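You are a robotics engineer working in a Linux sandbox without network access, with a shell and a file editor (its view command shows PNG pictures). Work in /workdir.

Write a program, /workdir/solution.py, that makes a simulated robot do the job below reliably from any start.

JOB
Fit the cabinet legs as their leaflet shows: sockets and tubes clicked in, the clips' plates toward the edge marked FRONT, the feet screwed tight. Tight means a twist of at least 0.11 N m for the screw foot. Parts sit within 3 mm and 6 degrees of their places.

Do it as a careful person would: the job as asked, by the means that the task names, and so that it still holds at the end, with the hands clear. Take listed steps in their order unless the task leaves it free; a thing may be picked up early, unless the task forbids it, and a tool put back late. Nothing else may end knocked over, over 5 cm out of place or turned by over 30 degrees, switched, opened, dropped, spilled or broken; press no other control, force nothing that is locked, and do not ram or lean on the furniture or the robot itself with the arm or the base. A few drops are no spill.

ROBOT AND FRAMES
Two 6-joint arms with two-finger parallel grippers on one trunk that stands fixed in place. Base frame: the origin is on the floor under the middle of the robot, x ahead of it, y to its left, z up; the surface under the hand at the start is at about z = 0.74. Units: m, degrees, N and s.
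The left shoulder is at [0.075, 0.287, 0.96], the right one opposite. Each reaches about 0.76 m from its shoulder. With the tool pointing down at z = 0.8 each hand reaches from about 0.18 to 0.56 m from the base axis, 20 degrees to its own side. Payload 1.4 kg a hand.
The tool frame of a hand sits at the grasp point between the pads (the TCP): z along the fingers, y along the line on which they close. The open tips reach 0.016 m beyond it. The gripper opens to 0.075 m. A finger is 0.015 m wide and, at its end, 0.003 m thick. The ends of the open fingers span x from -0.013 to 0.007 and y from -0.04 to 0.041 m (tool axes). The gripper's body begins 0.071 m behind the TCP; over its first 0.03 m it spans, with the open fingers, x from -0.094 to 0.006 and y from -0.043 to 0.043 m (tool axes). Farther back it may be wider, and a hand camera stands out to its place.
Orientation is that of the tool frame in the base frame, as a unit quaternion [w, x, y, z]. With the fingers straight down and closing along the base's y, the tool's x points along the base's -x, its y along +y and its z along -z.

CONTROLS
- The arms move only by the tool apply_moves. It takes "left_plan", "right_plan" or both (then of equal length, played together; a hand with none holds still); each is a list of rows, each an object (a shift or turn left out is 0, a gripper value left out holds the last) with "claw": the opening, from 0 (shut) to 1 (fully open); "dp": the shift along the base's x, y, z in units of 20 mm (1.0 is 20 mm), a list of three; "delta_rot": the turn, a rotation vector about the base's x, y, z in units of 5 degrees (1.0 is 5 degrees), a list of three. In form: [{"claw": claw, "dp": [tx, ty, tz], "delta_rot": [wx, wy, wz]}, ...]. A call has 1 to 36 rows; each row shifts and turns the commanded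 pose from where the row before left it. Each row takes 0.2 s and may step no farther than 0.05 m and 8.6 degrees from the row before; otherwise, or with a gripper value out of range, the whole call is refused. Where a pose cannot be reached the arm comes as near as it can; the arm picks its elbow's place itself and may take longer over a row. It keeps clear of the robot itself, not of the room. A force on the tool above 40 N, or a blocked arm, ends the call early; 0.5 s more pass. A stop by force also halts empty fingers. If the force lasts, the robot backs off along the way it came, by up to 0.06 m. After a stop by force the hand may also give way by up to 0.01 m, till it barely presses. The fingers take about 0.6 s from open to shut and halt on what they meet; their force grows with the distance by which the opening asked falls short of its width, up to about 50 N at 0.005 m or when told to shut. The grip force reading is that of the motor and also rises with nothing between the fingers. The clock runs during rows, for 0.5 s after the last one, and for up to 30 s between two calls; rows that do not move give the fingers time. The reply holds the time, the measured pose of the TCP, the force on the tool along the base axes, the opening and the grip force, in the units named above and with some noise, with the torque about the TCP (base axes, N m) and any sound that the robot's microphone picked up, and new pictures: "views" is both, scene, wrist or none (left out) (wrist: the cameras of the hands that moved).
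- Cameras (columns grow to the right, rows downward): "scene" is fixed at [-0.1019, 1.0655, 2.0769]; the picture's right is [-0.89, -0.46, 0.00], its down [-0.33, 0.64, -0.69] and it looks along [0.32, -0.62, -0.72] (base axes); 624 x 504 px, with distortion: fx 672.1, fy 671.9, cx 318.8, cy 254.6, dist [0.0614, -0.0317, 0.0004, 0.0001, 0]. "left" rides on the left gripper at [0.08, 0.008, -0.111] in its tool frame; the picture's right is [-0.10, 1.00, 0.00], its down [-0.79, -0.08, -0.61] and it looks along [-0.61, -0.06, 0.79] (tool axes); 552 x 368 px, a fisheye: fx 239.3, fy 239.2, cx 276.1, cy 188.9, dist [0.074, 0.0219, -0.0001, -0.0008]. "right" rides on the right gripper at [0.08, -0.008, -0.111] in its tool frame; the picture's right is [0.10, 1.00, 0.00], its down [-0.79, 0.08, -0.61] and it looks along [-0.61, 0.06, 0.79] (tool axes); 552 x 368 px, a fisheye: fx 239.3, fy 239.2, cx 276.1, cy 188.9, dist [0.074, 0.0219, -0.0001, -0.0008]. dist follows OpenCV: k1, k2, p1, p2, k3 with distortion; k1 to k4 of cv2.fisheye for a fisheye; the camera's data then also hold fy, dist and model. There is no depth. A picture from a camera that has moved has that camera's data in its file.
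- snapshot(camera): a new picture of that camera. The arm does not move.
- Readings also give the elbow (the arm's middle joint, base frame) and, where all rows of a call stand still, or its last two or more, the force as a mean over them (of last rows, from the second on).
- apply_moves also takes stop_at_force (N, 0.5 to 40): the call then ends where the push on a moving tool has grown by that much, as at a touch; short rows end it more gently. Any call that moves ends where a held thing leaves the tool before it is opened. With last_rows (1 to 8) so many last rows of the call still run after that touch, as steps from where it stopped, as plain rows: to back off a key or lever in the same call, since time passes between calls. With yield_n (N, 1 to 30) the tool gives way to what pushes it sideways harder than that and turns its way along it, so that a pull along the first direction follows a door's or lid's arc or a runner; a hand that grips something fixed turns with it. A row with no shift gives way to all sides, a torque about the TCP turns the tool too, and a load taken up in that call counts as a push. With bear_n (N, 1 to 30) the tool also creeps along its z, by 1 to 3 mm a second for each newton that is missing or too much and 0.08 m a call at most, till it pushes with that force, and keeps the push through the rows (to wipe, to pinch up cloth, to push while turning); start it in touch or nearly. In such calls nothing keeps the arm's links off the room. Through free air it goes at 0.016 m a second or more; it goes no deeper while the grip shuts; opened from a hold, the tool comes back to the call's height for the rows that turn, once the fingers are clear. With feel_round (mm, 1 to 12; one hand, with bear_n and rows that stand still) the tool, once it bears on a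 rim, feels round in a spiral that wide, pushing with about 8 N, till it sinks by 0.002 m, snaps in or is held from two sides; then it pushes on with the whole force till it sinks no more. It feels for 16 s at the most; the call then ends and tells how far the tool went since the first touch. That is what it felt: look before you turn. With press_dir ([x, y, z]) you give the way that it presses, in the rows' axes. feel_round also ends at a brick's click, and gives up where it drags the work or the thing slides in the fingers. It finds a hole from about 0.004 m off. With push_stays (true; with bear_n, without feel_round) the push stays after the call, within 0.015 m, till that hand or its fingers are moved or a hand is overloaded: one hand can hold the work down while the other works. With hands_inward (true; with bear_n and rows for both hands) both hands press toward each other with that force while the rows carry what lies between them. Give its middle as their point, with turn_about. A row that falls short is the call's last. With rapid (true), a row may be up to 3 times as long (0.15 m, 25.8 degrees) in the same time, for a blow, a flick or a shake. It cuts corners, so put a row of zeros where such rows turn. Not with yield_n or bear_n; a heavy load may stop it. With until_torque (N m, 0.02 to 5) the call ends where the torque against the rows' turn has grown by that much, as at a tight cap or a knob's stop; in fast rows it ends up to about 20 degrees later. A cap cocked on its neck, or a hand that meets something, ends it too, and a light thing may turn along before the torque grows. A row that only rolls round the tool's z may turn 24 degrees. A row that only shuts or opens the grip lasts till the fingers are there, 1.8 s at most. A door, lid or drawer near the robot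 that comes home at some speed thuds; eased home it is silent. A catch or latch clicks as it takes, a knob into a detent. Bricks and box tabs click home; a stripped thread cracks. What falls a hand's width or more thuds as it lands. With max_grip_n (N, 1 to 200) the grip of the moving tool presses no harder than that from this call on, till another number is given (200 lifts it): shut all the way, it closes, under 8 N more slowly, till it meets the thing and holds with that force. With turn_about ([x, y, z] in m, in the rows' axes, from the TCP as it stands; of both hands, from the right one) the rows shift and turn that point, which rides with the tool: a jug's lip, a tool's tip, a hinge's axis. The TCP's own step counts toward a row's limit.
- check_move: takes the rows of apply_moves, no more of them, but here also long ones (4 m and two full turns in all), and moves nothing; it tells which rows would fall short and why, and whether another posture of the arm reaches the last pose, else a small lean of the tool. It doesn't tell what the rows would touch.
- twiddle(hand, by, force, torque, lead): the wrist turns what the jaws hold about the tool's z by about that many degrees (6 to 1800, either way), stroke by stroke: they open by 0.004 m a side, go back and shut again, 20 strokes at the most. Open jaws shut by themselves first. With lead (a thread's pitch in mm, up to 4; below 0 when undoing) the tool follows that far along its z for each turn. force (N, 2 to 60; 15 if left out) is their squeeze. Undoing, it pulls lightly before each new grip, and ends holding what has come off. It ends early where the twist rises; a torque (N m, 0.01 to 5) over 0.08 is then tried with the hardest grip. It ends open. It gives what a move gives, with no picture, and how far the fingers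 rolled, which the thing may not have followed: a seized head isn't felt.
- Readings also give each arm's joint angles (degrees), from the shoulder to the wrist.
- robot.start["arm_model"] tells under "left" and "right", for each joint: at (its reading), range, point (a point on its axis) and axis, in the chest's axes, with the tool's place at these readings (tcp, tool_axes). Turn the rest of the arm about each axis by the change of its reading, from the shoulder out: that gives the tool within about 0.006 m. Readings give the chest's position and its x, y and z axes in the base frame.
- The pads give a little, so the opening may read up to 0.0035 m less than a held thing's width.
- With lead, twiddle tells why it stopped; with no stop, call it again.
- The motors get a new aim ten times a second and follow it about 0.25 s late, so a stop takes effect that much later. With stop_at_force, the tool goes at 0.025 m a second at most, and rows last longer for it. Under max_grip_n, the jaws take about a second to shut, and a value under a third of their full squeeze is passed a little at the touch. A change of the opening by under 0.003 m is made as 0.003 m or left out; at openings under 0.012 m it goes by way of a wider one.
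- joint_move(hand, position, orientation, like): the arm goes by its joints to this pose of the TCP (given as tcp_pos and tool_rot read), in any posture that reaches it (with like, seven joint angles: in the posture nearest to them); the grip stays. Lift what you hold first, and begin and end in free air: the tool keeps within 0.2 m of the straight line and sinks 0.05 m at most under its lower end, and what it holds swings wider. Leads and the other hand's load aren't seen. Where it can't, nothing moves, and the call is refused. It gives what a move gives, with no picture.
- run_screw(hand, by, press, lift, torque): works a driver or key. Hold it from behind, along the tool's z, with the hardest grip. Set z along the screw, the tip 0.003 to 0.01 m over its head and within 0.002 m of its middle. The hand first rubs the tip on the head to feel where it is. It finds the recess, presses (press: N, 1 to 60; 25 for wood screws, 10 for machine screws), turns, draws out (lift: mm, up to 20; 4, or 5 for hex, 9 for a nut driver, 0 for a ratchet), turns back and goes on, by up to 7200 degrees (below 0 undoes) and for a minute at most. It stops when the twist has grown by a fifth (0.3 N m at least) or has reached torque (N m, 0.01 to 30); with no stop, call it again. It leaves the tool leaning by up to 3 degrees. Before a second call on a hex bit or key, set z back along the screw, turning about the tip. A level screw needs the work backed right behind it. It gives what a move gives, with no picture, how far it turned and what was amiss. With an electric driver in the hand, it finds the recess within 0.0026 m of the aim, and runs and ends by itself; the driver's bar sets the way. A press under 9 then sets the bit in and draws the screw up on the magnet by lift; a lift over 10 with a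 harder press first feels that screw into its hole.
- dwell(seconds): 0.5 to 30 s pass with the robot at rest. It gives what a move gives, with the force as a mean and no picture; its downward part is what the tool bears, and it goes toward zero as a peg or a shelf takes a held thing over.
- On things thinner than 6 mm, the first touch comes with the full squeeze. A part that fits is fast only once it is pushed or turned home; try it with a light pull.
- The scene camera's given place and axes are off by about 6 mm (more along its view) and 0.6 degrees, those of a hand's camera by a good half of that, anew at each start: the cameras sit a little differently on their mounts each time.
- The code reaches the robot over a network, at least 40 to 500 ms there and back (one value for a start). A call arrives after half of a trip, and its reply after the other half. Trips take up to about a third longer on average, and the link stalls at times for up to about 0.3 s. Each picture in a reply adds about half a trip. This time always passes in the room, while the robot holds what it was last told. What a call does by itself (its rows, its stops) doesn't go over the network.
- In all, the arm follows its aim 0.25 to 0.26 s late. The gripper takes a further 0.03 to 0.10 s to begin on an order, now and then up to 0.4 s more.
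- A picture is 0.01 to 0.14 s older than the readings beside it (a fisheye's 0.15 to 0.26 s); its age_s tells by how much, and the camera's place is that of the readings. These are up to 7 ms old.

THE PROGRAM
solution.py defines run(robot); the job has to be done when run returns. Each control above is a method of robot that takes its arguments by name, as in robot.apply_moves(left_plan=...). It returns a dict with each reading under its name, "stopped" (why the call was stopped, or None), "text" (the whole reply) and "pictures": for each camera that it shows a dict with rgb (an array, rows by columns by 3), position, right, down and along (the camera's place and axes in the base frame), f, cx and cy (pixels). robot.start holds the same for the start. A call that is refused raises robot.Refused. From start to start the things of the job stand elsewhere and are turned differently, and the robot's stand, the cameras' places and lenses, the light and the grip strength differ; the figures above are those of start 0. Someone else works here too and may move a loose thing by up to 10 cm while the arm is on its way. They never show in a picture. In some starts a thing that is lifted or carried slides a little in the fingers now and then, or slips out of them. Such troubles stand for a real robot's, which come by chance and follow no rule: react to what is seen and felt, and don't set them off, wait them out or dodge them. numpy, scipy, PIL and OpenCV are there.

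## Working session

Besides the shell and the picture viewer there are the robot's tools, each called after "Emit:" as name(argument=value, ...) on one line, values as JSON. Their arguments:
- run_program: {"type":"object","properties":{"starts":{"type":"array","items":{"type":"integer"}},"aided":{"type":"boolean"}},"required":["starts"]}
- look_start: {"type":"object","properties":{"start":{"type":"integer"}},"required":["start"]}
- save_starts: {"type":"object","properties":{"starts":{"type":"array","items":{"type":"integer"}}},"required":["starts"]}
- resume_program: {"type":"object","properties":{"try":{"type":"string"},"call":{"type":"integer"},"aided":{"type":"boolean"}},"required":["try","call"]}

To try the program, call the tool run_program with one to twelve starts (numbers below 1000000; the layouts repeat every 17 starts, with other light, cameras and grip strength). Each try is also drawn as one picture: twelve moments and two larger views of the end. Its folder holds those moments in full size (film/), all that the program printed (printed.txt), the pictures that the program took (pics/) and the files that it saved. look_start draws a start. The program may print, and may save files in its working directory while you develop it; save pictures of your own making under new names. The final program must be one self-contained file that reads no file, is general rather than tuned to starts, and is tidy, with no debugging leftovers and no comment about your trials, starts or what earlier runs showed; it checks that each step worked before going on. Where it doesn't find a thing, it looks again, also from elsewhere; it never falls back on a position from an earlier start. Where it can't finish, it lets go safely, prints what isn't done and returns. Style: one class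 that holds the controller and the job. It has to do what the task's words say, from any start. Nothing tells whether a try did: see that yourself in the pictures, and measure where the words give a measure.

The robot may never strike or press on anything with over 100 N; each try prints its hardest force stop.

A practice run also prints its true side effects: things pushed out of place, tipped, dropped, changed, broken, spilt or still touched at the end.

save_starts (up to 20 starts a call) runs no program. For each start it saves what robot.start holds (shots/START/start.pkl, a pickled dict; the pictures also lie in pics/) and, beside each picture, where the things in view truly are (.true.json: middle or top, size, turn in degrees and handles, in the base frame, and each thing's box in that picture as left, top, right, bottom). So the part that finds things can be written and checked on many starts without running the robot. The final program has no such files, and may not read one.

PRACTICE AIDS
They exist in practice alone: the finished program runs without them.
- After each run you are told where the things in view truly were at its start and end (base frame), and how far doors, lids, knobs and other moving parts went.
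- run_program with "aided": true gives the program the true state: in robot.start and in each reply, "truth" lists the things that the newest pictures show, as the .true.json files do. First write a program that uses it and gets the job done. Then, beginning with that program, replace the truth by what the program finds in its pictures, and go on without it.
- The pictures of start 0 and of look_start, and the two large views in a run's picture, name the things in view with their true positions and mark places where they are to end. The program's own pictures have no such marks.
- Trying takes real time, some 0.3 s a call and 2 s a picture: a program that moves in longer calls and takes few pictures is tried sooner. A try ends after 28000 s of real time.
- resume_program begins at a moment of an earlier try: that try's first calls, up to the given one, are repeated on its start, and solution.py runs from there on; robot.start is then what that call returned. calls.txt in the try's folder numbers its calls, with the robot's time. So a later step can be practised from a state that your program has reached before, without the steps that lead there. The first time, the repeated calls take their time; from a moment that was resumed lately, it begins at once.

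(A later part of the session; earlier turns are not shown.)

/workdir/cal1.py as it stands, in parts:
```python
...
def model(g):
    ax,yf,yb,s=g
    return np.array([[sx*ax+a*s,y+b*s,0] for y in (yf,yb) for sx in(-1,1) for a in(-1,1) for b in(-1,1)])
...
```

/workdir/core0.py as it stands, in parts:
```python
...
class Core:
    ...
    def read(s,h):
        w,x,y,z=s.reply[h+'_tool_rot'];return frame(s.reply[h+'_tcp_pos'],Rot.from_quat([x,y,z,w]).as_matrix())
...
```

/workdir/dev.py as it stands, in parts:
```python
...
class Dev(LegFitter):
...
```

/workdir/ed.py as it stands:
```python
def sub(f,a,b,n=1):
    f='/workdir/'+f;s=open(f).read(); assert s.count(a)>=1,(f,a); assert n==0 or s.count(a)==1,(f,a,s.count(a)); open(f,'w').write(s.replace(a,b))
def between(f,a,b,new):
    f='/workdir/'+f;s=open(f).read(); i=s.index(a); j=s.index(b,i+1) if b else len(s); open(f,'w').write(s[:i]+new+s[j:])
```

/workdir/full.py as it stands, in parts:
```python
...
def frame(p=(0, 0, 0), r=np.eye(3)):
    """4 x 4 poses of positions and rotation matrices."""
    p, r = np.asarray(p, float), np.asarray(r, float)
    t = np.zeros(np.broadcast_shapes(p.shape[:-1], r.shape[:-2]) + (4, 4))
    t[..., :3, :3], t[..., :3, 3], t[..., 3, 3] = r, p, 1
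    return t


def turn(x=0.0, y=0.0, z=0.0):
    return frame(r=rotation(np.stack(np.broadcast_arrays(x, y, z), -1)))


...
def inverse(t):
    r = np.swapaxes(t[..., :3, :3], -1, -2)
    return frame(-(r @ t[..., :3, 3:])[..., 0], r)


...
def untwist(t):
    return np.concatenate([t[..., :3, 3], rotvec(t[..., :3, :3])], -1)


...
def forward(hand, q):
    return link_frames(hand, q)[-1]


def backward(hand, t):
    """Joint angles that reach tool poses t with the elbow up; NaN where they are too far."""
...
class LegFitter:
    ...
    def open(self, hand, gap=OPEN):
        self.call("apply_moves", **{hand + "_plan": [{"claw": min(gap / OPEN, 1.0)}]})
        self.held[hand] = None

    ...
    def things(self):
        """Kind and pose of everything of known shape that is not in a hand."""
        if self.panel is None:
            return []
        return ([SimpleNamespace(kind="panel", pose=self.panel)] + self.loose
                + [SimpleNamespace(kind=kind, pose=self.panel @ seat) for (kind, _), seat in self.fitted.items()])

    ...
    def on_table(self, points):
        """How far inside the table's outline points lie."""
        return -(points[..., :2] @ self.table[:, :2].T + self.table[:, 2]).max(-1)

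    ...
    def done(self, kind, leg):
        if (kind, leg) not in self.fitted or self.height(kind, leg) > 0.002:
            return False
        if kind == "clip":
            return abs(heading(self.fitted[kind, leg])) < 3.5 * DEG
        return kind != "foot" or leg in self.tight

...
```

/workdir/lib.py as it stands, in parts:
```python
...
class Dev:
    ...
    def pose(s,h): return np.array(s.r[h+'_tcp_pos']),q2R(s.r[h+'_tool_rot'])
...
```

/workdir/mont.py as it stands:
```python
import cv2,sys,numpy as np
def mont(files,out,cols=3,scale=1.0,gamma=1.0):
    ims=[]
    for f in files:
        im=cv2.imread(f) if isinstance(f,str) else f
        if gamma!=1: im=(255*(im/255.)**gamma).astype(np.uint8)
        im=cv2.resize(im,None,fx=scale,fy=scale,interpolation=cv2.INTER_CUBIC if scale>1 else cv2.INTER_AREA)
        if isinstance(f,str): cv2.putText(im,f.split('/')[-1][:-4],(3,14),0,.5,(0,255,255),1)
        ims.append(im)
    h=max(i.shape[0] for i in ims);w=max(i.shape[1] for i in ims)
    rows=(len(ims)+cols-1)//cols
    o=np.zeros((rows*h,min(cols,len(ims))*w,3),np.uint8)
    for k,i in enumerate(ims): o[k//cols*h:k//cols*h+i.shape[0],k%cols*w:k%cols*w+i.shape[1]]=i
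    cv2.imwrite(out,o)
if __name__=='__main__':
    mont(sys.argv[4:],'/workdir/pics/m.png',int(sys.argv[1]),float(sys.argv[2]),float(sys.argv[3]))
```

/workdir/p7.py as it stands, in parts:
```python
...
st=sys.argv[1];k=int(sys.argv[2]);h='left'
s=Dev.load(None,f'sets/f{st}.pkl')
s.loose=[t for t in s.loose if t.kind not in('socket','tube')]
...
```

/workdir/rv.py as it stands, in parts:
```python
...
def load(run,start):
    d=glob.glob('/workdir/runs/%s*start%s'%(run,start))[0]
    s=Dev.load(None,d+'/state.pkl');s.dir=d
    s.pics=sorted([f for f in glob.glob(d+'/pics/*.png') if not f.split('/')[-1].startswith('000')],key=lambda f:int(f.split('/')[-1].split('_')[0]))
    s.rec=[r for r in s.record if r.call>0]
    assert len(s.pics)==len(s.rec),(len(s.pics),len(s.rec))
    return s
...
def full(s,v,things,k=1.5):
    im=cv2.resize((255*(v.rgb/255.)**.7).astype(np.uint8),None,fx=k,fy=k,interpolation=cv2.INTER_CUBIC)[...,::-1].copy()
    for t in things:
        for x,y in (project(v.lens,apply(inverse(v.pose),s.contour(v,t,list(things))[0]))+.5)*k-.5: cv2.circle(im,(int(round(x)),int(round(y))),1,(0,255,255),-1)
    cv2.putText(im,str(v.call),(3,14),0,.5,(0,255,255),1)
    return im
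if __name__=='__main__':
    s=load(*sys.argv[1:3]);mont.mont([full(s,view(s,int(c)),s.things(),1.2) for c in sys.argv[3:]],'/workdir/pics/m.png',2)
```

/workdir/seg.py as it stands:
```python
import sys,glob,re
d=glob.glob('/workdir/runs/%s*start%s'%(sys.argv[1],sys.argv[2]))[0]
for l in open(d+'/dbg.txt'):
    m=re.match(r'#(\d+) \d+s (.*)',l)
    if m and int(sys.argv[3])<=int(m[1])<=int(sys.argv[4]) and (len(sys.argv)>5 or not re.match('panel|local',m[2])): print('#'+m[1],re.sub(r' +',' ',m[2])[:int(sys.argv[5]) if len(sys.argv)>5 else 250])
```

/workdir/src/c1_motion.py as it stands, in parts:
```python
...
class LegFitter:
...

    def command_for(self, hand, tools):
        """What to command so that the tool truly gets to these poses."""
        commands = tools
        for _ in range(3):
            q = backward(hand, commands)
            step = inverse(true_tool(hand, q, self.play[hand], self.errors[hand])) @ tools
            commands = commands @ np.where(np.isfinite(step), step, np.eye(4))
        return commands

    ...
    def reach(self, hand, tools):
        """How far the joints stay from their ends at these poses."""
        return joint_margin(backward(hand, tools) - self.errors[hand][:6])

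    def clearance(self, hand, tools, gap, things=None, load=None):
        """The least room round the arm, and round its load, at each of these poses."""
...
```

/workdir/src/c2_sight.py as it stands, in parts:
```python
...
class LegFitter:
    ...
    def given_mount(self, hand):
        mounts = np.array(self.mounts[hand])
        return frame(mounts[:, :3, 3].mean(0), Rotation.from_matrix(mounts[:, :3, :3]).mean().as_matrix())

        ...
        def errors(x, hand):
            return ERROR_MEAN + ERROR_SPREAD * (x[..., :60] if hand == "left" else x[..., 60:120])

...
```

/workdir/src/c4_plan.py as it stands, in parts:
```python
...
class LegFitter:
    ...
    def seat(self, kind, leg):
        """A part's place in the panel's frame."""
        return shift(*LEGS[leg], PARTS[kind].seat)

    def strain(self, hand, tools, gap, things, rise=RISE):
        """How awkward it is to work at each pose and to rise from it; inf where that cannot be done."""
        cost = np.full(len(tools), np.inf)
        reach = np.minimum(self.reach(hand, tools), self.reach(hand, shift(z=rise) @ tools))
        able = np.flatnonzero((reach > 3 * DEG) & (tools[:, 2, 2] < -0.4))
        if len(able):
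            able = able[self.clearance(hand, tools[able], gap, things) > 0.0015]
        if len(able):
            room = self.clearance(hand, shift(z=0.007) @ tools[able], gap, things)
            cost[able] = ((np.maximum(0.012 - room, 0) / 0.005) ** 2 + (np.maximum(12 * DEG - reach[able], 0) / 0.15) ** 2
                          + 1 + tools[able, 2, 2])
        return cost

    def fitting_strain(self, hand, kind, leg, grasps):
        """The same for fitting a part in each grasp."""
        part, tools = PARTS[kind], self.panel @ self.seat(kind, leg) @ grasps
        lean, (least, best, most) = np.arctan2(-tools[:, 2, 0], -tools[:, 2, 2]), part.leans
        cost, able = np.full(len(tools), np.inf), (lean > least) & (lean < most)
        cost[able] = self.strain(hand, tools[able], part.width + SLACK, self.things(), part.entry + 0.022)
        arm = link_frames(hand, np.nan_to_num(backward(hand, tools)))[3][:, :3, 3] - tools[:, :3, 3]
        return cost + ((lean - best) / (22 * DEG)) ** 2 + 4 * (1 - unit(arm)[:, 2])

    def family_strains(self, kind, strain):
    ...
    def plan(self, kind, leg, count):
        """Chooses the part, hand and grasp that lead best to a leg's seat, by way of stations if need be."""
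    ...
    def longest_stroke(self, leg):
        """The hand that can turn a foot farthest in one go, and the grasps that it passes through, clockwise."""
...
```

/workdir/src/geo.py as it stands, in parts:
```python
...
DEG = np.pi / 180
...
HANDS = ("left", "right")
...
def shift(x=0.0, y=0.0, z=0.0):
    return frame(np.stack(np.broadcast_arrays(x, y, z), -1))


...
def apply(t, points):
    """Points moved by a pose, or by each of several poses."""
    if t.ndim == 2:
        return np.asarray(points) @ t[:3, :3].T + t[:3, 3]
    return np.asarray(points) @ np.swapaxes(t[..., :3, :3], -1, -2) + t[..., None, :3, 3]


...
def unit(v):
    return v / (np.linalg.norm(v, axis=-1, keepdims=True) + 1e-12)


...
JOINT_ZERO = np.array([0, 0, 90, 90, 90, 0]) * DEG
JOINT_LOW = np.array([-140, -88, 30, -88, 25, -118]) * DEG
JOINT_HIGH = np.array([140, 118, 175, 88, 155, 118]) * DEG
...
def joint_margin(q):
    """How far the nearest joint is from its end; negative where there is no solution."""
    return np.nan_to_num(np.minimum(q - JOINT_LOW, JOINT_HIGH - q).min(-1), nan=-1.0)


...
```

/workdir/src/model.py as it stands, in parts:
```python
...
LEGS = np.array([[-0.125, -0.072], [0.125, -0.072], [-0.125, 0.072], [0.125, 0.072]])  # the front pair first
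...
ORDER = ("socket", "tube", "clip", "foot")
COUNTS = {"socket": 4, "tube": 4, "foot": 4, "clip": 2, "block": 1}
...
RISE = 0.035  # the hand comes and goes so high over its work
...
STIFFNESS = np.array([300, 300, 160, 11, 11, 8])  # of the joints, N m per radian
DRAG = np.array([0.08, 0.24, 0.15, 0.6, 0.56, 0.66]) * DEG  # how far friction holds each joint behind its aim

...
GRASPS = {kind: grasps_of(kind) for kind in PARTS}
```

```bash
cd /workdir && cat > t1.py <<'EOF'
from rv import *
for st in ('60','58'):
    s=load('028',st);out=[]
    for r,f in zip(s.rec,s.pics):
        j=json.load(open(f[:-4]+'.json'))
        d=np.linalg.norm((forward(r.hand,r.q)@s.given_mount(r.hand))[:3,3]-j['position'])*1e3
        out.append((r.call,round(d,1),round(r.q[2]/DEG)))
    print(st,np.percentile([o[1] for o in out],[50,90,95,99]),[o for o in out if o[1]>.7])
EOF
python3 t1.py | sed 's/np.float64//g'; grep -n "PANEL UNSEEN" runs/028_start60/dbg.txt | cut -d' ' -f1 | tr '\n' ' '; python3 seg.py 028 60 630 660 200
```

```text
60 [0.7   1.2   1.375 1.975] [(48, (1.4), 65), (50, (0.9), 62), (52, (1.2), 70), (54, (1.1), 123), (58, (0.8), 104), (60, (1.0), 53), (62, (0.8), 57), (64, (0.8), 65), (66, (1.0), 126), (70, (1.3), 63), (72, (0.9), 122), (74, (1.5), 79), (78, (1.2), 121), (82, (1.2), 82), (84, (0.8), 131), (112, (0.8), 41), (142, (6.2), 27), (145, (1.0), 75), (156, (0.8), 54), (160, (0.9), 79), (164, (1.3), 57), (182, (0.9), 48), (197, (0.8), 39), (199, (0.9), 49), (203, (1.4), 51), (207, (1.1), 91), (217, (0.9), 55), (243, (1.0), 69), (281, (1.1), 41), (288, (0.8), 52), (297, (0.8), 53), (320, (0.9), 53), (356, (0.8), 110), (371, (0.8), 94), (373, (1.0), 48), (382, (0.9), 52), (389, (1.3), 47), (510, (0.8), 66), (515, (0.9), 66), (537, (1.2), 90), (542, (1.3), 90), (546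, (1.3), 57), (553, (1.1), 78), (561, (1.1), 67), (563, (0.8), 108), (566, (1.0), 132), (571, (1.4), 131), (573, (1.0), 97), (580, (1.2), 132), (585, (1.5), 131), (603, (0.9), 74), (617, (1.0), 86), (619, (0.9), 92), (633, (1.8), 36), (642, (0.9), 42), (645, (3.5), 33), (647, (1.2), 87), (653, (1.0), 57), (657, (1.4), 77), (670, (1.3), 43), (672, (1.1), 60), (674, (0.9), 107), (676, (0.8), 94), (678, (1.0), 59), (680, (1.2), 54), (685, (1.0), 33), (687, (1.1), 57), (691, (1.4), 47), (700, (0.9), 33), (704, (1.1), 79), (708, (0.9), 126), (727, (3.5), 42), (729, (1.0), 79), (733, (0.8), 103), (735, (0.8), 57), (737, (0.8), 66), (742, (0.8), 33), (744, (0.9), 59), (746, (1.1), 54), (748, (1.1), 61), (752, (1.2), 63), (754, (1.0), 111), (757, (0.8), 33), (759, (1.0), 67), (765, (1.0), 64), (767, (1.1), 35), (774, (0.9), 82), (776, (0.9), 61), (780, (1.2), 82), (782, (0.8), 41), (784, (1.1), 76), (789, (0.8), 92), (791, (0.9), 56), (793, (1.0), 78), (795, (0.8), 69), (799, (0.9), 80), (802, (1.1), 31), (812, (1.3), 81), (816, (1.0), 57), (818, (0.8), 125), (820, (0.9), 62), (822, (0.9), 78), (825, (0.8), 32), (844, (0.9), 50), (875, (0.9), 55), (887, (0.8), 54), (893, (0.8), 54), (899, (0.9), 55), (911, (1.0), 54), (918, (0.8), 54), (936, (0.8), 56), (942, (0.9), 56), (964, (1.2), 56), (978, (0.8), 55), (1003, (0.8), 49), (1012, (1.0), 51), (1015, (1.2), 42), (1026, (0.9), 43), (1042, (0.8), 48), (1060, (0.9), 50), (1066, (0.8), 50), (1078, (1.0), 51), (1126, (0.8), 51), (1163, (1.2), 43), (1177, (0.8), 52), (1251, (1.2), 76), (1253, (0.8), 49), (1255, (1.1), 58), (1259, (1.2), 51), (1266, (1.0), 52), (1268, (1.0), 45), (1270, (1.4), 63), (1274, (1.7), 53), (1277, (0.8), 31), (1281, (1.0), 57), (1283, (1.1), 57), (1285, (1.2), 112), (1287, (1.1), 66), (1289, (0.8), 44), (1292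, (0.9), 35), (1294, (0.9), 68), (1298, (1.5), 70), (1300, (1.1), 58), (1309, (1.1), 59), (1313, (0.8), 56), (1315, (1.5), 49), (1322, (2.3), 34), (1324, (1.4), 50), (1326, (0.8), 54), (1330, (0.9), 43), (1332, (0.8), 97), (1337, (0.9), 31), (1339, (1.2), 70), (1345, (1.3), 52), (1359, (1.7), 30), (1361, (1.3), 96), (1363, (1.1), 62), (1369, (1.3), 80), (1371, (1.0), 70), (1375, (0.9), 54), (1379, (1.5), 62), (1387, (1.1), 70), (1403, (1.1), 101), (1414, (1.1), 107), (1420, (1.2), 107), (1426, (1.3), 108), (1433, (0.8), 108), (1440, (1.3), 109), (1449, (1.1), 109), (1469, (1.0), 109), (1476, (1.3), 109), (1483, (0.8), 49), (1490, (0.9), 61), (1492, (1.3), 71), (1496, (0.9), 43)]
58 [0.7 1.1 1.3 1.6] [(9, (0.8), 120), (11, (0.8), 67), (35, (1.1), 65), (39, (0.9), 109), (47, (1.0), 69), (49, (0.8), 78), (55, (1.0), 68), (57, (1.4), 47), (59, (1.0), 140), (65, (1.2), 111), (71, (1.1), 44), (73, (1.6), 44), (75, (1.0), 55), (81, (0.8), 84), (83, (1.1), 70), (119, (1.1), 74), (126, (1.1), 70), (132, (1.3), 73), (138, (1.3), 72), (149, (0.8), 83), (158, (0.9), 86), (168, (1.0), 86), (183, (1.0), 84), (213, (0.9), 84), (217, (0.9), 57), (230, (0.8), 61), (240, (0.8), 62), (243, (1.0), 69), (264, (1.1), 44), (279, (1.2), 61), (288, (1.5), 65), (294, (1.0), 62), (298, (1.0), 113), (305, (0.8), 114), (331, (0.9), 67), (339, (1.1), 95), (345, (0.8), 94), (347, (0.9), 109), (389, (1.1), 54), (427, (1.3), 89), (429, (1.1), 95), (431, (0.9), 97), (433, (0.8), 120), (435, (0.8), 68), (437, (1.3), 48), (626, (0.8), 55), (671, (0.8), 64), (699, (1.0), 64), (728, (0.9), 69), (740, (1.1), 67), (759, (1.0), 89), (817, (1.1), 69), (824, (1.4), 70), (826, (0.9), 97), (839, (1.2), 88), (841, (0.8), 106), (849, (0.8), 110), (852, (0.8), 104), (855, (0.8), 109), (864, (1.1), 116), (870, (0.9), 116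), (876, (0.8), 116), (883, (0.8), 117), (890, (0.9), 117), (899, (0.8), 117), (917, (1.4), 117), (924, (1.2), 118), (929, (1.6), 45), (933, (0.9), 79), (938, (2.8), 77), (942, (1.0), 55), (944, (0.8), 123)]
39:#142 299:#544 342:#645 350:#670 354:#685 358:#700 366:#727 370:#742 374:#757 378:#772 382:#787 390:#810 666:#1361 #631 load 0.69 0.4 1.0 -0.4 -0.1 -0.0 -0.0
#633 load 0.63 -0.1 -0.3 0.0 -0.1 -0.0 0.0
#633 panel 0.75 [ 0.6 -1.7 -3.6 -1. -0.5 0.4]
#633 local 0.73 -0.0 -0.0 -0.0 -0.0 0.0 -0.0
#640  start [ 2. -0.1 23.7] [ 0.3 -0.5 -0. ] lag [-0.1 2.1 0.5] F [4.6, 2.1, 9.7] Tz 0.01 gap 0.047 ['stops so far: 1']
#641  offered [ 9.3 4.6 15.2] [ 1. -1.8 -0. ] lag [-7. -3.3 -4.9] F [0.0, 0.3, 12.8] Tz 0.04 gap 0.047 ['stops so far: 1']
#642 load 0.66 -4.9 -3.1 0.9 -5.6 10.1 0.1
#642 panel 0.69 [-2.4 3.9 -1.9 -0.5 -0.1 -0.2]
#642 local 0.65 -0.1 -0.1 -0.0 0.0 -0.0 -0.0
#642  MISFIT foot [ 0.7 -0.1 13. ] [-6.4 -4.4] 30.1
#645 panel 0.11 [-0.9 1.5 0.8 0.1 0. -0.2]
#645 PANEL UNSEEN
#657 panel 0.63 [ 1.4 -1.4 0.7 -0.1 -0. -0.1]
#657 search 0.17 6 {'socket': 0, 'tube': 0, 'foot': 0, 'clip': 0, 'block': 0}
#660 panel 0.71 [ 2.6 -5.1 -3.7 -2.2 -1. 0.1]
#660 local 0.63 0.0 0.0 -0.1 0.0 -0.0 -0.0
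#660 INSPECT foot 2 0.69 0.5 0.2 11.2 -0.1 -0.0 0.0
```

```bash
cd /workdir && cat runs/028_start58/pics/$(ls runs/028_start58/pics | grep json | grep -v true | sed -n 40p); echo; cat > t1.py <<'EOF'
from rv import *
s=load('028','58')
for h in HANDS:
    m=np.array(s.mounts[h]);e=untwist(inverse(s.given_mount(h))@m)*[1e3,1e3,1e3,57,57,57]
    print(h,len(m),e.std(0),np.percentile(np.abs(e),90,axis=0))
EOF
python3 t1.py; sed -n 100,104p runs/028_start58/calls.txt | cut -c1-300
```

```text
{"position": [0.3183, -0.0337, 1.0554], "right": [0.6245, 0.781, -0.0056], "down": [0.5979, -0.4734, 0.6468], "along": [0.5024, -0.4073, -0.7626], "f": 239.3, "cx": 276.1, "cy": 188.9, "fy": 239.2, "dist": [0.074, 0.0219, -0.0001, -0.0008], "model": "fisheye", "age_s": 0.214}
left 82 [0.2963 0.3324 0.3709 0.0698 0.0696 0.0545] [0.4924 0.5798 0.5697 0.1026 0.1098 0.0882]
right 110 [0.7011 0.4447 0.4997 0.0584 0.0712 0.0688] [1.18   0.732  0.7986 0.0879 0.1078 0.0978]
100 320.5 s snapshot
101 322.6 s apply_moves
102 324.1 s apply_moves
103 325.8 s apply_moves
104 327.4 s apply_moves
```

```bash
cd /workdir && cat > t1.py <<'EOF'
from rv import *
for st in ('58','61'):
  s=load('028',st)
  for h in HANDS:
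    D=[];L=[];Z=[]
    for r,f in zip(s.rec,s.pics):
        if r.hand!=h: continue
        j=json.load(open(f[:-4]+'.json'))
        cam=frame(j['position'],Rotation.from_matrix(np.array([j['right'],j['down'],j['along']]).T).as_matrix())
        m=[m for m in s.moves if m[1]==h and m[0]<r.call]
        if not m or r.call-m[-1][0]>3: continue
        m=m[-1];T=cam@inverse(s.given_mount(h));q=backward(h,T)
        D.append((q-m[6])/DEG);L.append((m[4][-1]-m[6])/DEG);Z.append((T-forward(h,m[6]))[:3,3]*1e3)
    D,L,Z=np.array(D),np.array(L),np.array(Z)
    print(st,h,len(D),'sd',D.std(0).round(3),'corr',[round(float(np.corrcoef(D[:,j],L[:,j])[0,1]),2) for j in range(6)],'base',Z.mean(0).round(2),Z.std(0).round(2))
EOF
python3 t1.py
```

```text
58 left 81 sd [0.048 0.1   0.184 0.127 0.061 0.081] corr [0.17, 0.2, 0.24, 0.19, 0.27, 0.28] base [-0.19 -0.31  0.04] [0.3  0.3  0.22]
58 right 109 sd [0.075 0.138 0.25  0.17  0.06  0.11 ] corr [0.14, -0.03, 0.12, 0.32, 0.06, 0.56] base [ 0.71 -0.09  0.03] [0.33 0.33 0.23]
61 left 60 sd [0.039 0.076 0.138 0.127 0.059 0.086] corr [0.02, 0.08, 0.17, 0.39, 0.03, 0.6] base [0.17 0.42 0.05] [0.3  0.38 0.2 ]
61 right 135 sd [0.096 0.101 0.192 0.149 0.06  0.115] corr [0.17, 0.13, -0.0, -0.12, 0.24, 0.24] base [-0.8   0.22 -0.08] [0.29 0.4  0.31]
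```

```bash
cd /workdir && cat > sup.py <<'EOF'
import sys,glob,re,numpy as np
R={}
for d in sorted(sum((glob.glob('/workdir/runs/%s*'%a) for a in sys.argv[1:]),[])):
    try: L=open(d+'/dbg.txt').read().splitlines()
    except FileNotFoundError: continue
    k=''
    for l in L:
        w=l.split()
        if w[2]=='plan': k=w[3]
        if w[2]=='load': R.setdefault('load '+k,[]).append(float(w[3]))
        if w[2]=='panel': R.setdefault('panel',[]).append(float(w[3]))
        if w[2]=='pick': R.setdefault('pick '+k,[]).append(float(l.split(']')[1].split()[0]))
        if w[2] in('INSPECT','REVIEW'): R.setdefault(w[2]+' '+w[3],[]).append(float(w[5]))
for k,v in sorted(R.items()): print(k,len(v),np.sort(v)[:5],np.percentile(v,[10,50]).round(2))
EOF
python3 sup.py 028
```

```text
INSPECT clip 11 [0.19 0.52 0.55 0.56 0.59] [0.52 0.62]
INSPECT foot 263 [0.07 0.07 0.08 0.08 0.09] [0.11 0.71]
INSPECT socket 24 [0.55 0.61 0.65 0.65 0.66] [0.65 0.7 ]
INSPECT tube 24 [0.77 0.79 0.79 0.8  0.8 ] [0.79 0.82]
REVIEW clip 8 [0.67 0.69 0.7  0.74 0.75] [0.68 0.74]
REVIEW foot 16 [0.74 0.75 0.75 0.75 0.76] [0.75 0.8 ]
REVIEW socket 16 [0.7  0.72 0.72 0.73 0.73] [0.72 0.8 ]
REVIEW tube 16 [0.53 0.53 0.57 0.59 0.6 ] [0.55 0.72]
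load clip 49 [0.34 0.41 0.45 0.46 0.47] [0.47 0.62]
load foot 90 [0.45 0.56 0.56 0.57 0.59] [0.63 0.76]
load socket 155 [0.48 0.51 0.51 0.52 0.53] [0.54 0.58]
load tube 96 [0.41 0.43 0.46 0.5  0.53] [0.66 0.74]
panel 660 [0.05 0.05 0.05 0.06 0.06] [0.58 0.77]
pick clip 13 [0.02 0.59 0.61 0.64 0.65] [0.59 0.68]
pick foot 37 [0.04 0.04 0.05 0.06 0.08] [0.07 0.63]
pick socket 28 [0.21 0.49 0.5  0.51 0.52] [0.51 0.62]
pick tube 37 [0.05 0.59 0.66 0.68 0.71] [0.7  0.84]
```

```bash
cd /workdir && cp -r src src_028 && python3 - <<'EOF'
from ed import *
sub('src/geo.py','JOINT_LOW = np.array([-140, -88, 30,','JOINT_LOW = np.array([-140, -88, 33,')
sub('src/model.py','DRAG = np.array([0.08, 0.24, 0.15, 0.6, 0.56, 0.66])','DRAG = np.array([0.05, 0.23, 0.13, 0.44, 0.51, 0.55])')
sub('src/c1_motion.py','''        return joint_margin(backward(hand, tools) - self.errors[hand][:6])
''','''        reach = joint_margin(backward(hand, tools))
        near = reach > -12 * DEG
        reach[near] = joint_margin(backward(hand, self.command_for(hand, tools[near], 1)))
        return reach
''')
sub('src/c1_motion.py','''    def command_for(self, hand, tools):''','''    def command_for(self, hand, tools, rounds=3):''')
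sub('src/c1_motion.py','''        for _ in range(3):
            q = backward(hand, commands)''','''        for _ in range(rounds):
            q = backward(hand, commands)''')
between('src/c4_plan.py','    def strain(','    def fitting_strain','''    def strain(self, hand, tools, gap, things, rise=RISE):
        """How awkward it is to work at each pose and to rise from it; inf where that cannot be done.
        Plans keep a margin that a hand may use up once it has its part."""
        cost, margin = np.full(len(tools), np.inf), 0.3 if self.held[hand] else 1.0
        reach = np.minimum(self.reach(hand, tools), self.reach(hand, shift(z=rise) @ tools))
        able = np.flatnonzero((reach > margin * 3 * DEG) & (tools[:, 2, 2] < -0.4))
        if len(able):
            able = able[self.clearance(hand, tools[able], gap, things) > margin * 0.0015]
        if len(able):
            room = self.clearance(hand, shift(z=0.007) @ tools[able], gap, things)
            cost[able] = ((np.maximum(0.012 - room, 0) / 0.005) ** 2
                          + (np.maximum(12 * DEG - reach[able], 0) / 0.1) ** 2 + 1 + tools[able, 2, 2])
        return cost

''')
sub('src/c4_plan.py','''        return cost + ((lean - best) / (22 * DEG)) ** 2 + 4 * (1 - unit(arm)[:, 2])
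''','''        slant = 1 - unit(arm)[:, 2]
        return cost + ((lean - best) / (22 * DEG)) ** 2 + 4 * slant + 150 * slant ** 2 * (kind != "foot")
''')
EOF
python3 build.py && cat > st1.py <<'EOF'
from dev import *
def base(st):
    s=Dev.load(None,f'sets/f{st}.pkl');s.log=lambda *a:None;return s
def stage(s,kind,nfit):
    s.fitted={}
    for k in ORDER:
        n=COUNTS[k] if k!=kind else nfit
        legs=sorted(range(COUNTS[k]),key=lambda leg:-apply(s.panel,[*LEGS[leg],0])[0])
        for leg in legs[:n]: s.fitted[k,leg]=s.seat(k,leg)
        if k==kind: break
    s.loose=[t for t in s.loose if t.kind not in ORDER[:ORDER.index(kind)]]
    return legs[nfit]
if __name__=='__main__':
  for st in sys.argv[1:]:
    out=[];t0=time.time()
    for kind in ORDER:
        s=base(st);mine=[t for t in s.loose if t.kind==kind];out.append(kind[0]+':')
        for n in range(COUNTS[kind]):
            leg=stage(s,kind,n);p=s.plan(kind,leg,45) or s.plan(kind,leg,150)
            if p is None: out.append('NONE%s'%[t.pose[:3,3].round(2).tolist() for t in s.loose if t.kind==kind]);break
            f=min(s.fitting_strain(h,kind,leg,GRASPS[kind][0]).min() for h in HANDS)
            out.append('%.1f(%.1f)'%(p.cost,f));s.loose=[t for t in s.loose if t is not p.thing]
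        if kind=='foot':
            stage(s,'foot',3);s.fitted.update({('foot',l):s.seat('foot',l) for l in range(4)})
            out.append(str([(lambda g:0 if g is None else len(g))(s.longest_stroke(l)[1]) for l in range(4)]))
    print(st,*out,'%.0fs'%(time.time()-t0),flush=True)
EOF
(python3 st1.py 34 35 36 37 38 39 > a.txt 2>&1 &) ; python3 st1.py 40 41 43 44 45 49 > b.txt 2>&1; sleep 5; cat a.txt b.txt
```

```text
34 s: 0.4(0.3) 0.4(0.3) 0.6(0.3) 0.4(0.3) t: 0.3(0.3) 2.0(0.0) 0.0(0.0) 0.3(0.0) c: 0.0(0.0) 0.3(0.0) f: 2.6(0.5) 0.1(0.1) 1.7(0.1) 0.1(0.1) [29, 30, 19, 28] 68s
35 s: 0.4(0.3) 0.4(0.3) 0.4(0.3) 0.4(0.3) t: 1.2(0.0) 0.3(0.3) 2.6(0.0) 3.2(0.0) c: 0.3(0.0) 0.0(0.0) f: 0.1(0.1) 1.7(0.5) 0.1(0.1) 1.6(0.1) [30, 30, 18, 26] 64s
36 s: 0.4(0.3) 0.4(0.3) 0.4(0.3) 0.4(0.3) t: 0.0(0.0) 0.2(0.0) 0.0(0.0) 6.6(0.0) c: 0.0(0.0) 0.9(0.0) f: 0.1(0.1) 0.1(0.1) 0.1(0.1) 2.5(0.1) [30, 30, 26, 30] 66s
37 s: 0.4(0.3) 0.4(0.3) 0.4(0.3) 0.4(0.3) t: 2.3(0.3) 0.0(0.0) 1.4(0.0) 7.1(0.0) c: 2.4(0.3) 1.4(0.0) f: 0.6(0.5) 2.1(0.1) 0.2(0.1) 1.7(0.1) [19, 24, 30, 30] 58s
38 s: 0.4(0.3) 0.4(0.3) 0.4(0.3) 2.6(0.3) t: 0.4(0.3) 2.2(0.0) 0.0(0.0) 9.6(0.0) c: 2.4(0.3) 2.1(0.0) f: 0.6(0.6) 0.1(0.1) 0.1(0.1) 2.5(0.1) [29, 18, 30, 30] 52s
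40 s: 0.4(0.3) 0.4(0.3) 0.4(0.3) 0.5(0.3) t: 1.2(0.0) 0.0(0.0) 1.7(0.0) 2.7(0.0) c: 2.0(0.0) 0.3(0.0) f: 0.1(0.1) 2.1(0.1) 0.1(0.1) 2.6(0.1) [30, 30, 28, 29] 62s
41 s: 0.5(0.4) 0.4(0.3) 0.4(0.3) 2.4(0.3) t: 1.4(1.3) 1.2(0.0) 0.0(0.0) 2.7(0.0) c: 0.0(0.0) 1.0(0.0) f: 1.8(1.6) 0.1(0.1) 0.1(0.1) 2.4(0.1) [30, 30, 16, 22] 54s
43 s: 0.9(0.7) 2.7(0.3) 1.5(0.3) 3.0(0.3) t: 2.6(2.4) 2.6(0.3) 0.0(0.0) 2.2(0.0) c: 0.0(0.0) 0.1(0.0) f: 3.4(3.2) 0.6(0.6) 0.1(0.1) 0.1(0.1) [21, 29, 11, 15] 48s
44 s: 0.4(0.3) 0.4(0.3) 0.4(0.3) 0.4(0.3) t: 0.0(0.0) 0.0(0.0) 0.0(0.0) 2.3(0.0) c: 0.0(0.0) 2.4(0.0) f: 0.1(0.1) 0.1(0.1) 0.3(0.1) 1.6(0.1) [30, 30, 28, 29] 56s
45 s: 0.4(0.3) 0.4(0.3) 0.4(0.3) 3.1(0.3) t: 0.3(0.3) 2.0(0.0) 6.6(0.0) 2.7(0.0) c: 1.7(0.3) 2.0(0.0) f: 1.8(0.6) 0.1(0.1) 0.1(0.1) 0.1(0.1) [28, 18, 30, 30] 62s
49 s: 0.4(0.3) 0.4(0.3) 0.4(0.3) 0.4(0.3) t: 2.0(0.0) 0.0(0.0) 2.6(0.0) 6.7(0.0) c: 2.0(0.0) 0.3(0.0) f: 0.1(0.1) 0.6(0.1) 0.1(0.1) 2.4(0.1) [30, 30, 28, 30] 72s
```

```bash
cd /workdir && cat a.txt | tail -2 && diff -rq src src_028; sed -n 10,30p src/c4_plan.py
```

```text
38 s: 0.4(0.3) 0.4(0.3) 0.4(0.3) 2.6(0.3) t: 0.4(0.3) 2.2(0.0) 0.0(0.0) 9.6(0.0) c: 2.4(0.3) 2.1(0.0) f: 0.6(0.6) 0.1(0.1) 0.1(0.1) 2.5(0.1) [29, 18, 30, 30] 52s
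39 s: 0.4(0.3) 0.4(0.3) 0.4(0.3) 0.4(0.3) t: 2.0(0.0) 2.6(0.0) 2.6(0.0) 2.8(0.0) c: 0.3(0.0) 0.3(0.0) f: 0.1(0.1) 0.1(0.1) 0.1(0.1) 0.1(0.1) [30, 30, 20, 30] 63s
Files src/c1_motion.py and src_028/c1_motion.py differ
Files src/c4_plan.py and src_028/c4_plan.py differ
Files src/geo.py and src_028/geo.py differ
Files src/model.py and src_028/model.py differ
        return shift(*LEGS[leg], PARTS[kind].seat)

    def strain(self, hand, tools, gap, things, rise=RISE):
        """How awkward it is to work at each pose and to rise from it; inf where that cannot be done.
        Plans keep a margin that a hand may use up once it has its part."""
        cost, margin = np.full(len(tools), np.inf), 0.3 if self.held[hand] else 1.0
        reach = np.minimum(self.reach(hand, tools), self.reach(hand, shift(z=rise) @ tools))
        able = np.flatnonzero((reach > margin * 3 * DEG) & (tools[:, 2, 2] < -0.4))
        if len(able):
            able = able[self.clearance(hand, tools[able], gap, things) > margin * 0.0015]
        if len(able):
            room = self.clearance(hand, shift(z=0.007) @ tools[able], gap, things)
            cost[able] = ((np.maximum(0.012 - room, 0) / 0.005) ** 2
                          + (np.maximum(12 * DEG - reach[able], 0) / 0.1) ** 2 + 1 + tools[able, 2, 2])
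        return cost

    def fitting_strain(self, hand, kind, leg, grasps):
        """The same for fitting a part in each grasp."""
        part, tools = PARTS[kind], self.panel @ self.seat(kind, leg) @ grasps
        lean, (least, best, most) = np.arctan2(-tools[:, 2, 0], -tools[:, 2, 2]), part.leans
        cost, able = np.full(len(tools), np.inf), (lean > least) & (lean < most)
```

```bash
cd /workdir && cat > st2.py <<'EOF'
from st1 import *
def cases(st,n,seed=0):
    rng=np.random.default_rng(seed+int(st))
    for kind in ORDER:
        s=base(st);loose0=list(s.loose)
        for _ in range(n):
            s.loose=list(loose0);k=rng.integers(COUNTS[kind]);leg=stage(s,kind,k)
            mine=[t for t in s.loose if t.kind==kind];rng.shuffle(mine)
            s.loose=[t for t in s.loose if not any(t is m for m in mine)];old=mine[0]
            for _ in range(100):
                a=rng.uniform(0,6.3);p=old.pose[:3,3]+rng.uniform(.05,.1)*np.array([np.cos(a),np.sin(a),0])
                rest=RESTS[kind][int(rng.random()<.3 and kind in('tube','foot'))][0] if old.pose[2,2]>.95 or kind=='foot' else RESTS[kind][1][0]
                t=SimpleNamespace(kind=kind,pose=shift(p[0],p[1],TABLE)@turn(z=rng.uniform(0,6.3))@rest)
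                P=apply(t.pose,SURFACES[kind]);P[:,2]=np.maximum(P[:,2],TABLE+.012)
                if s.room(P,s.things()).min()>.004 and s.on_table(p)>.02 and p[0]>.19: break
            else: continue
            stage(s,kind,COUNTS[kind]-1);leg=[l for l in range(COUNTS[kind]) if (kind,l) not in s.fitted][0]
            s.loose.append(t);yield s,t,leg
def graspable(s,t):
    o=[x for x in s.things() if x is not t]
    return min(s.strain(h,t.pose@GRASPS[t.kind][0],PARTS[t.kind].width+SLACK,o).min() for h in HANDS)
if __name__=='__main__':
  for st in sys.argv[1:]:
    out=[];n=0
    for s,t,leg in cases(st,12):
        n+=1;c=graspable(s,t)
        if np.isinf(c): out.append('%s%s%s'%(t.kind[0],'' if t.pose[2,2]>.95 else '_',(t.pose[:2,3]*100).round().astype(int).tolist()))
    print(st,n,len(out),*out,flush=True)
EOF
(python3 st2.py 34 35 36 37 38 39 > a.txt 2>&1 &) ; time python3 st2.py 40 41 43 44 45 49 > b.txt 2>&1; sleep 8; cat a.txt b.txt
```

```text
34 48 1 t_[37, 32]
35 48 0
36 48 2 t_[31, 25] c[19, 6]
37 48 0
38 48 0
39 48 1 c[20, 10]
40 48 0
41 48 1 c[30, 3]
43 48 3 s[75, -39] s[76, -39] s[71, -53]
44 48 0
45 48 2 s[76, 27] f_[47, -56]
49 48 0
real	0m22.414s
user	0m20.770s
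sys	0m1.064s
```

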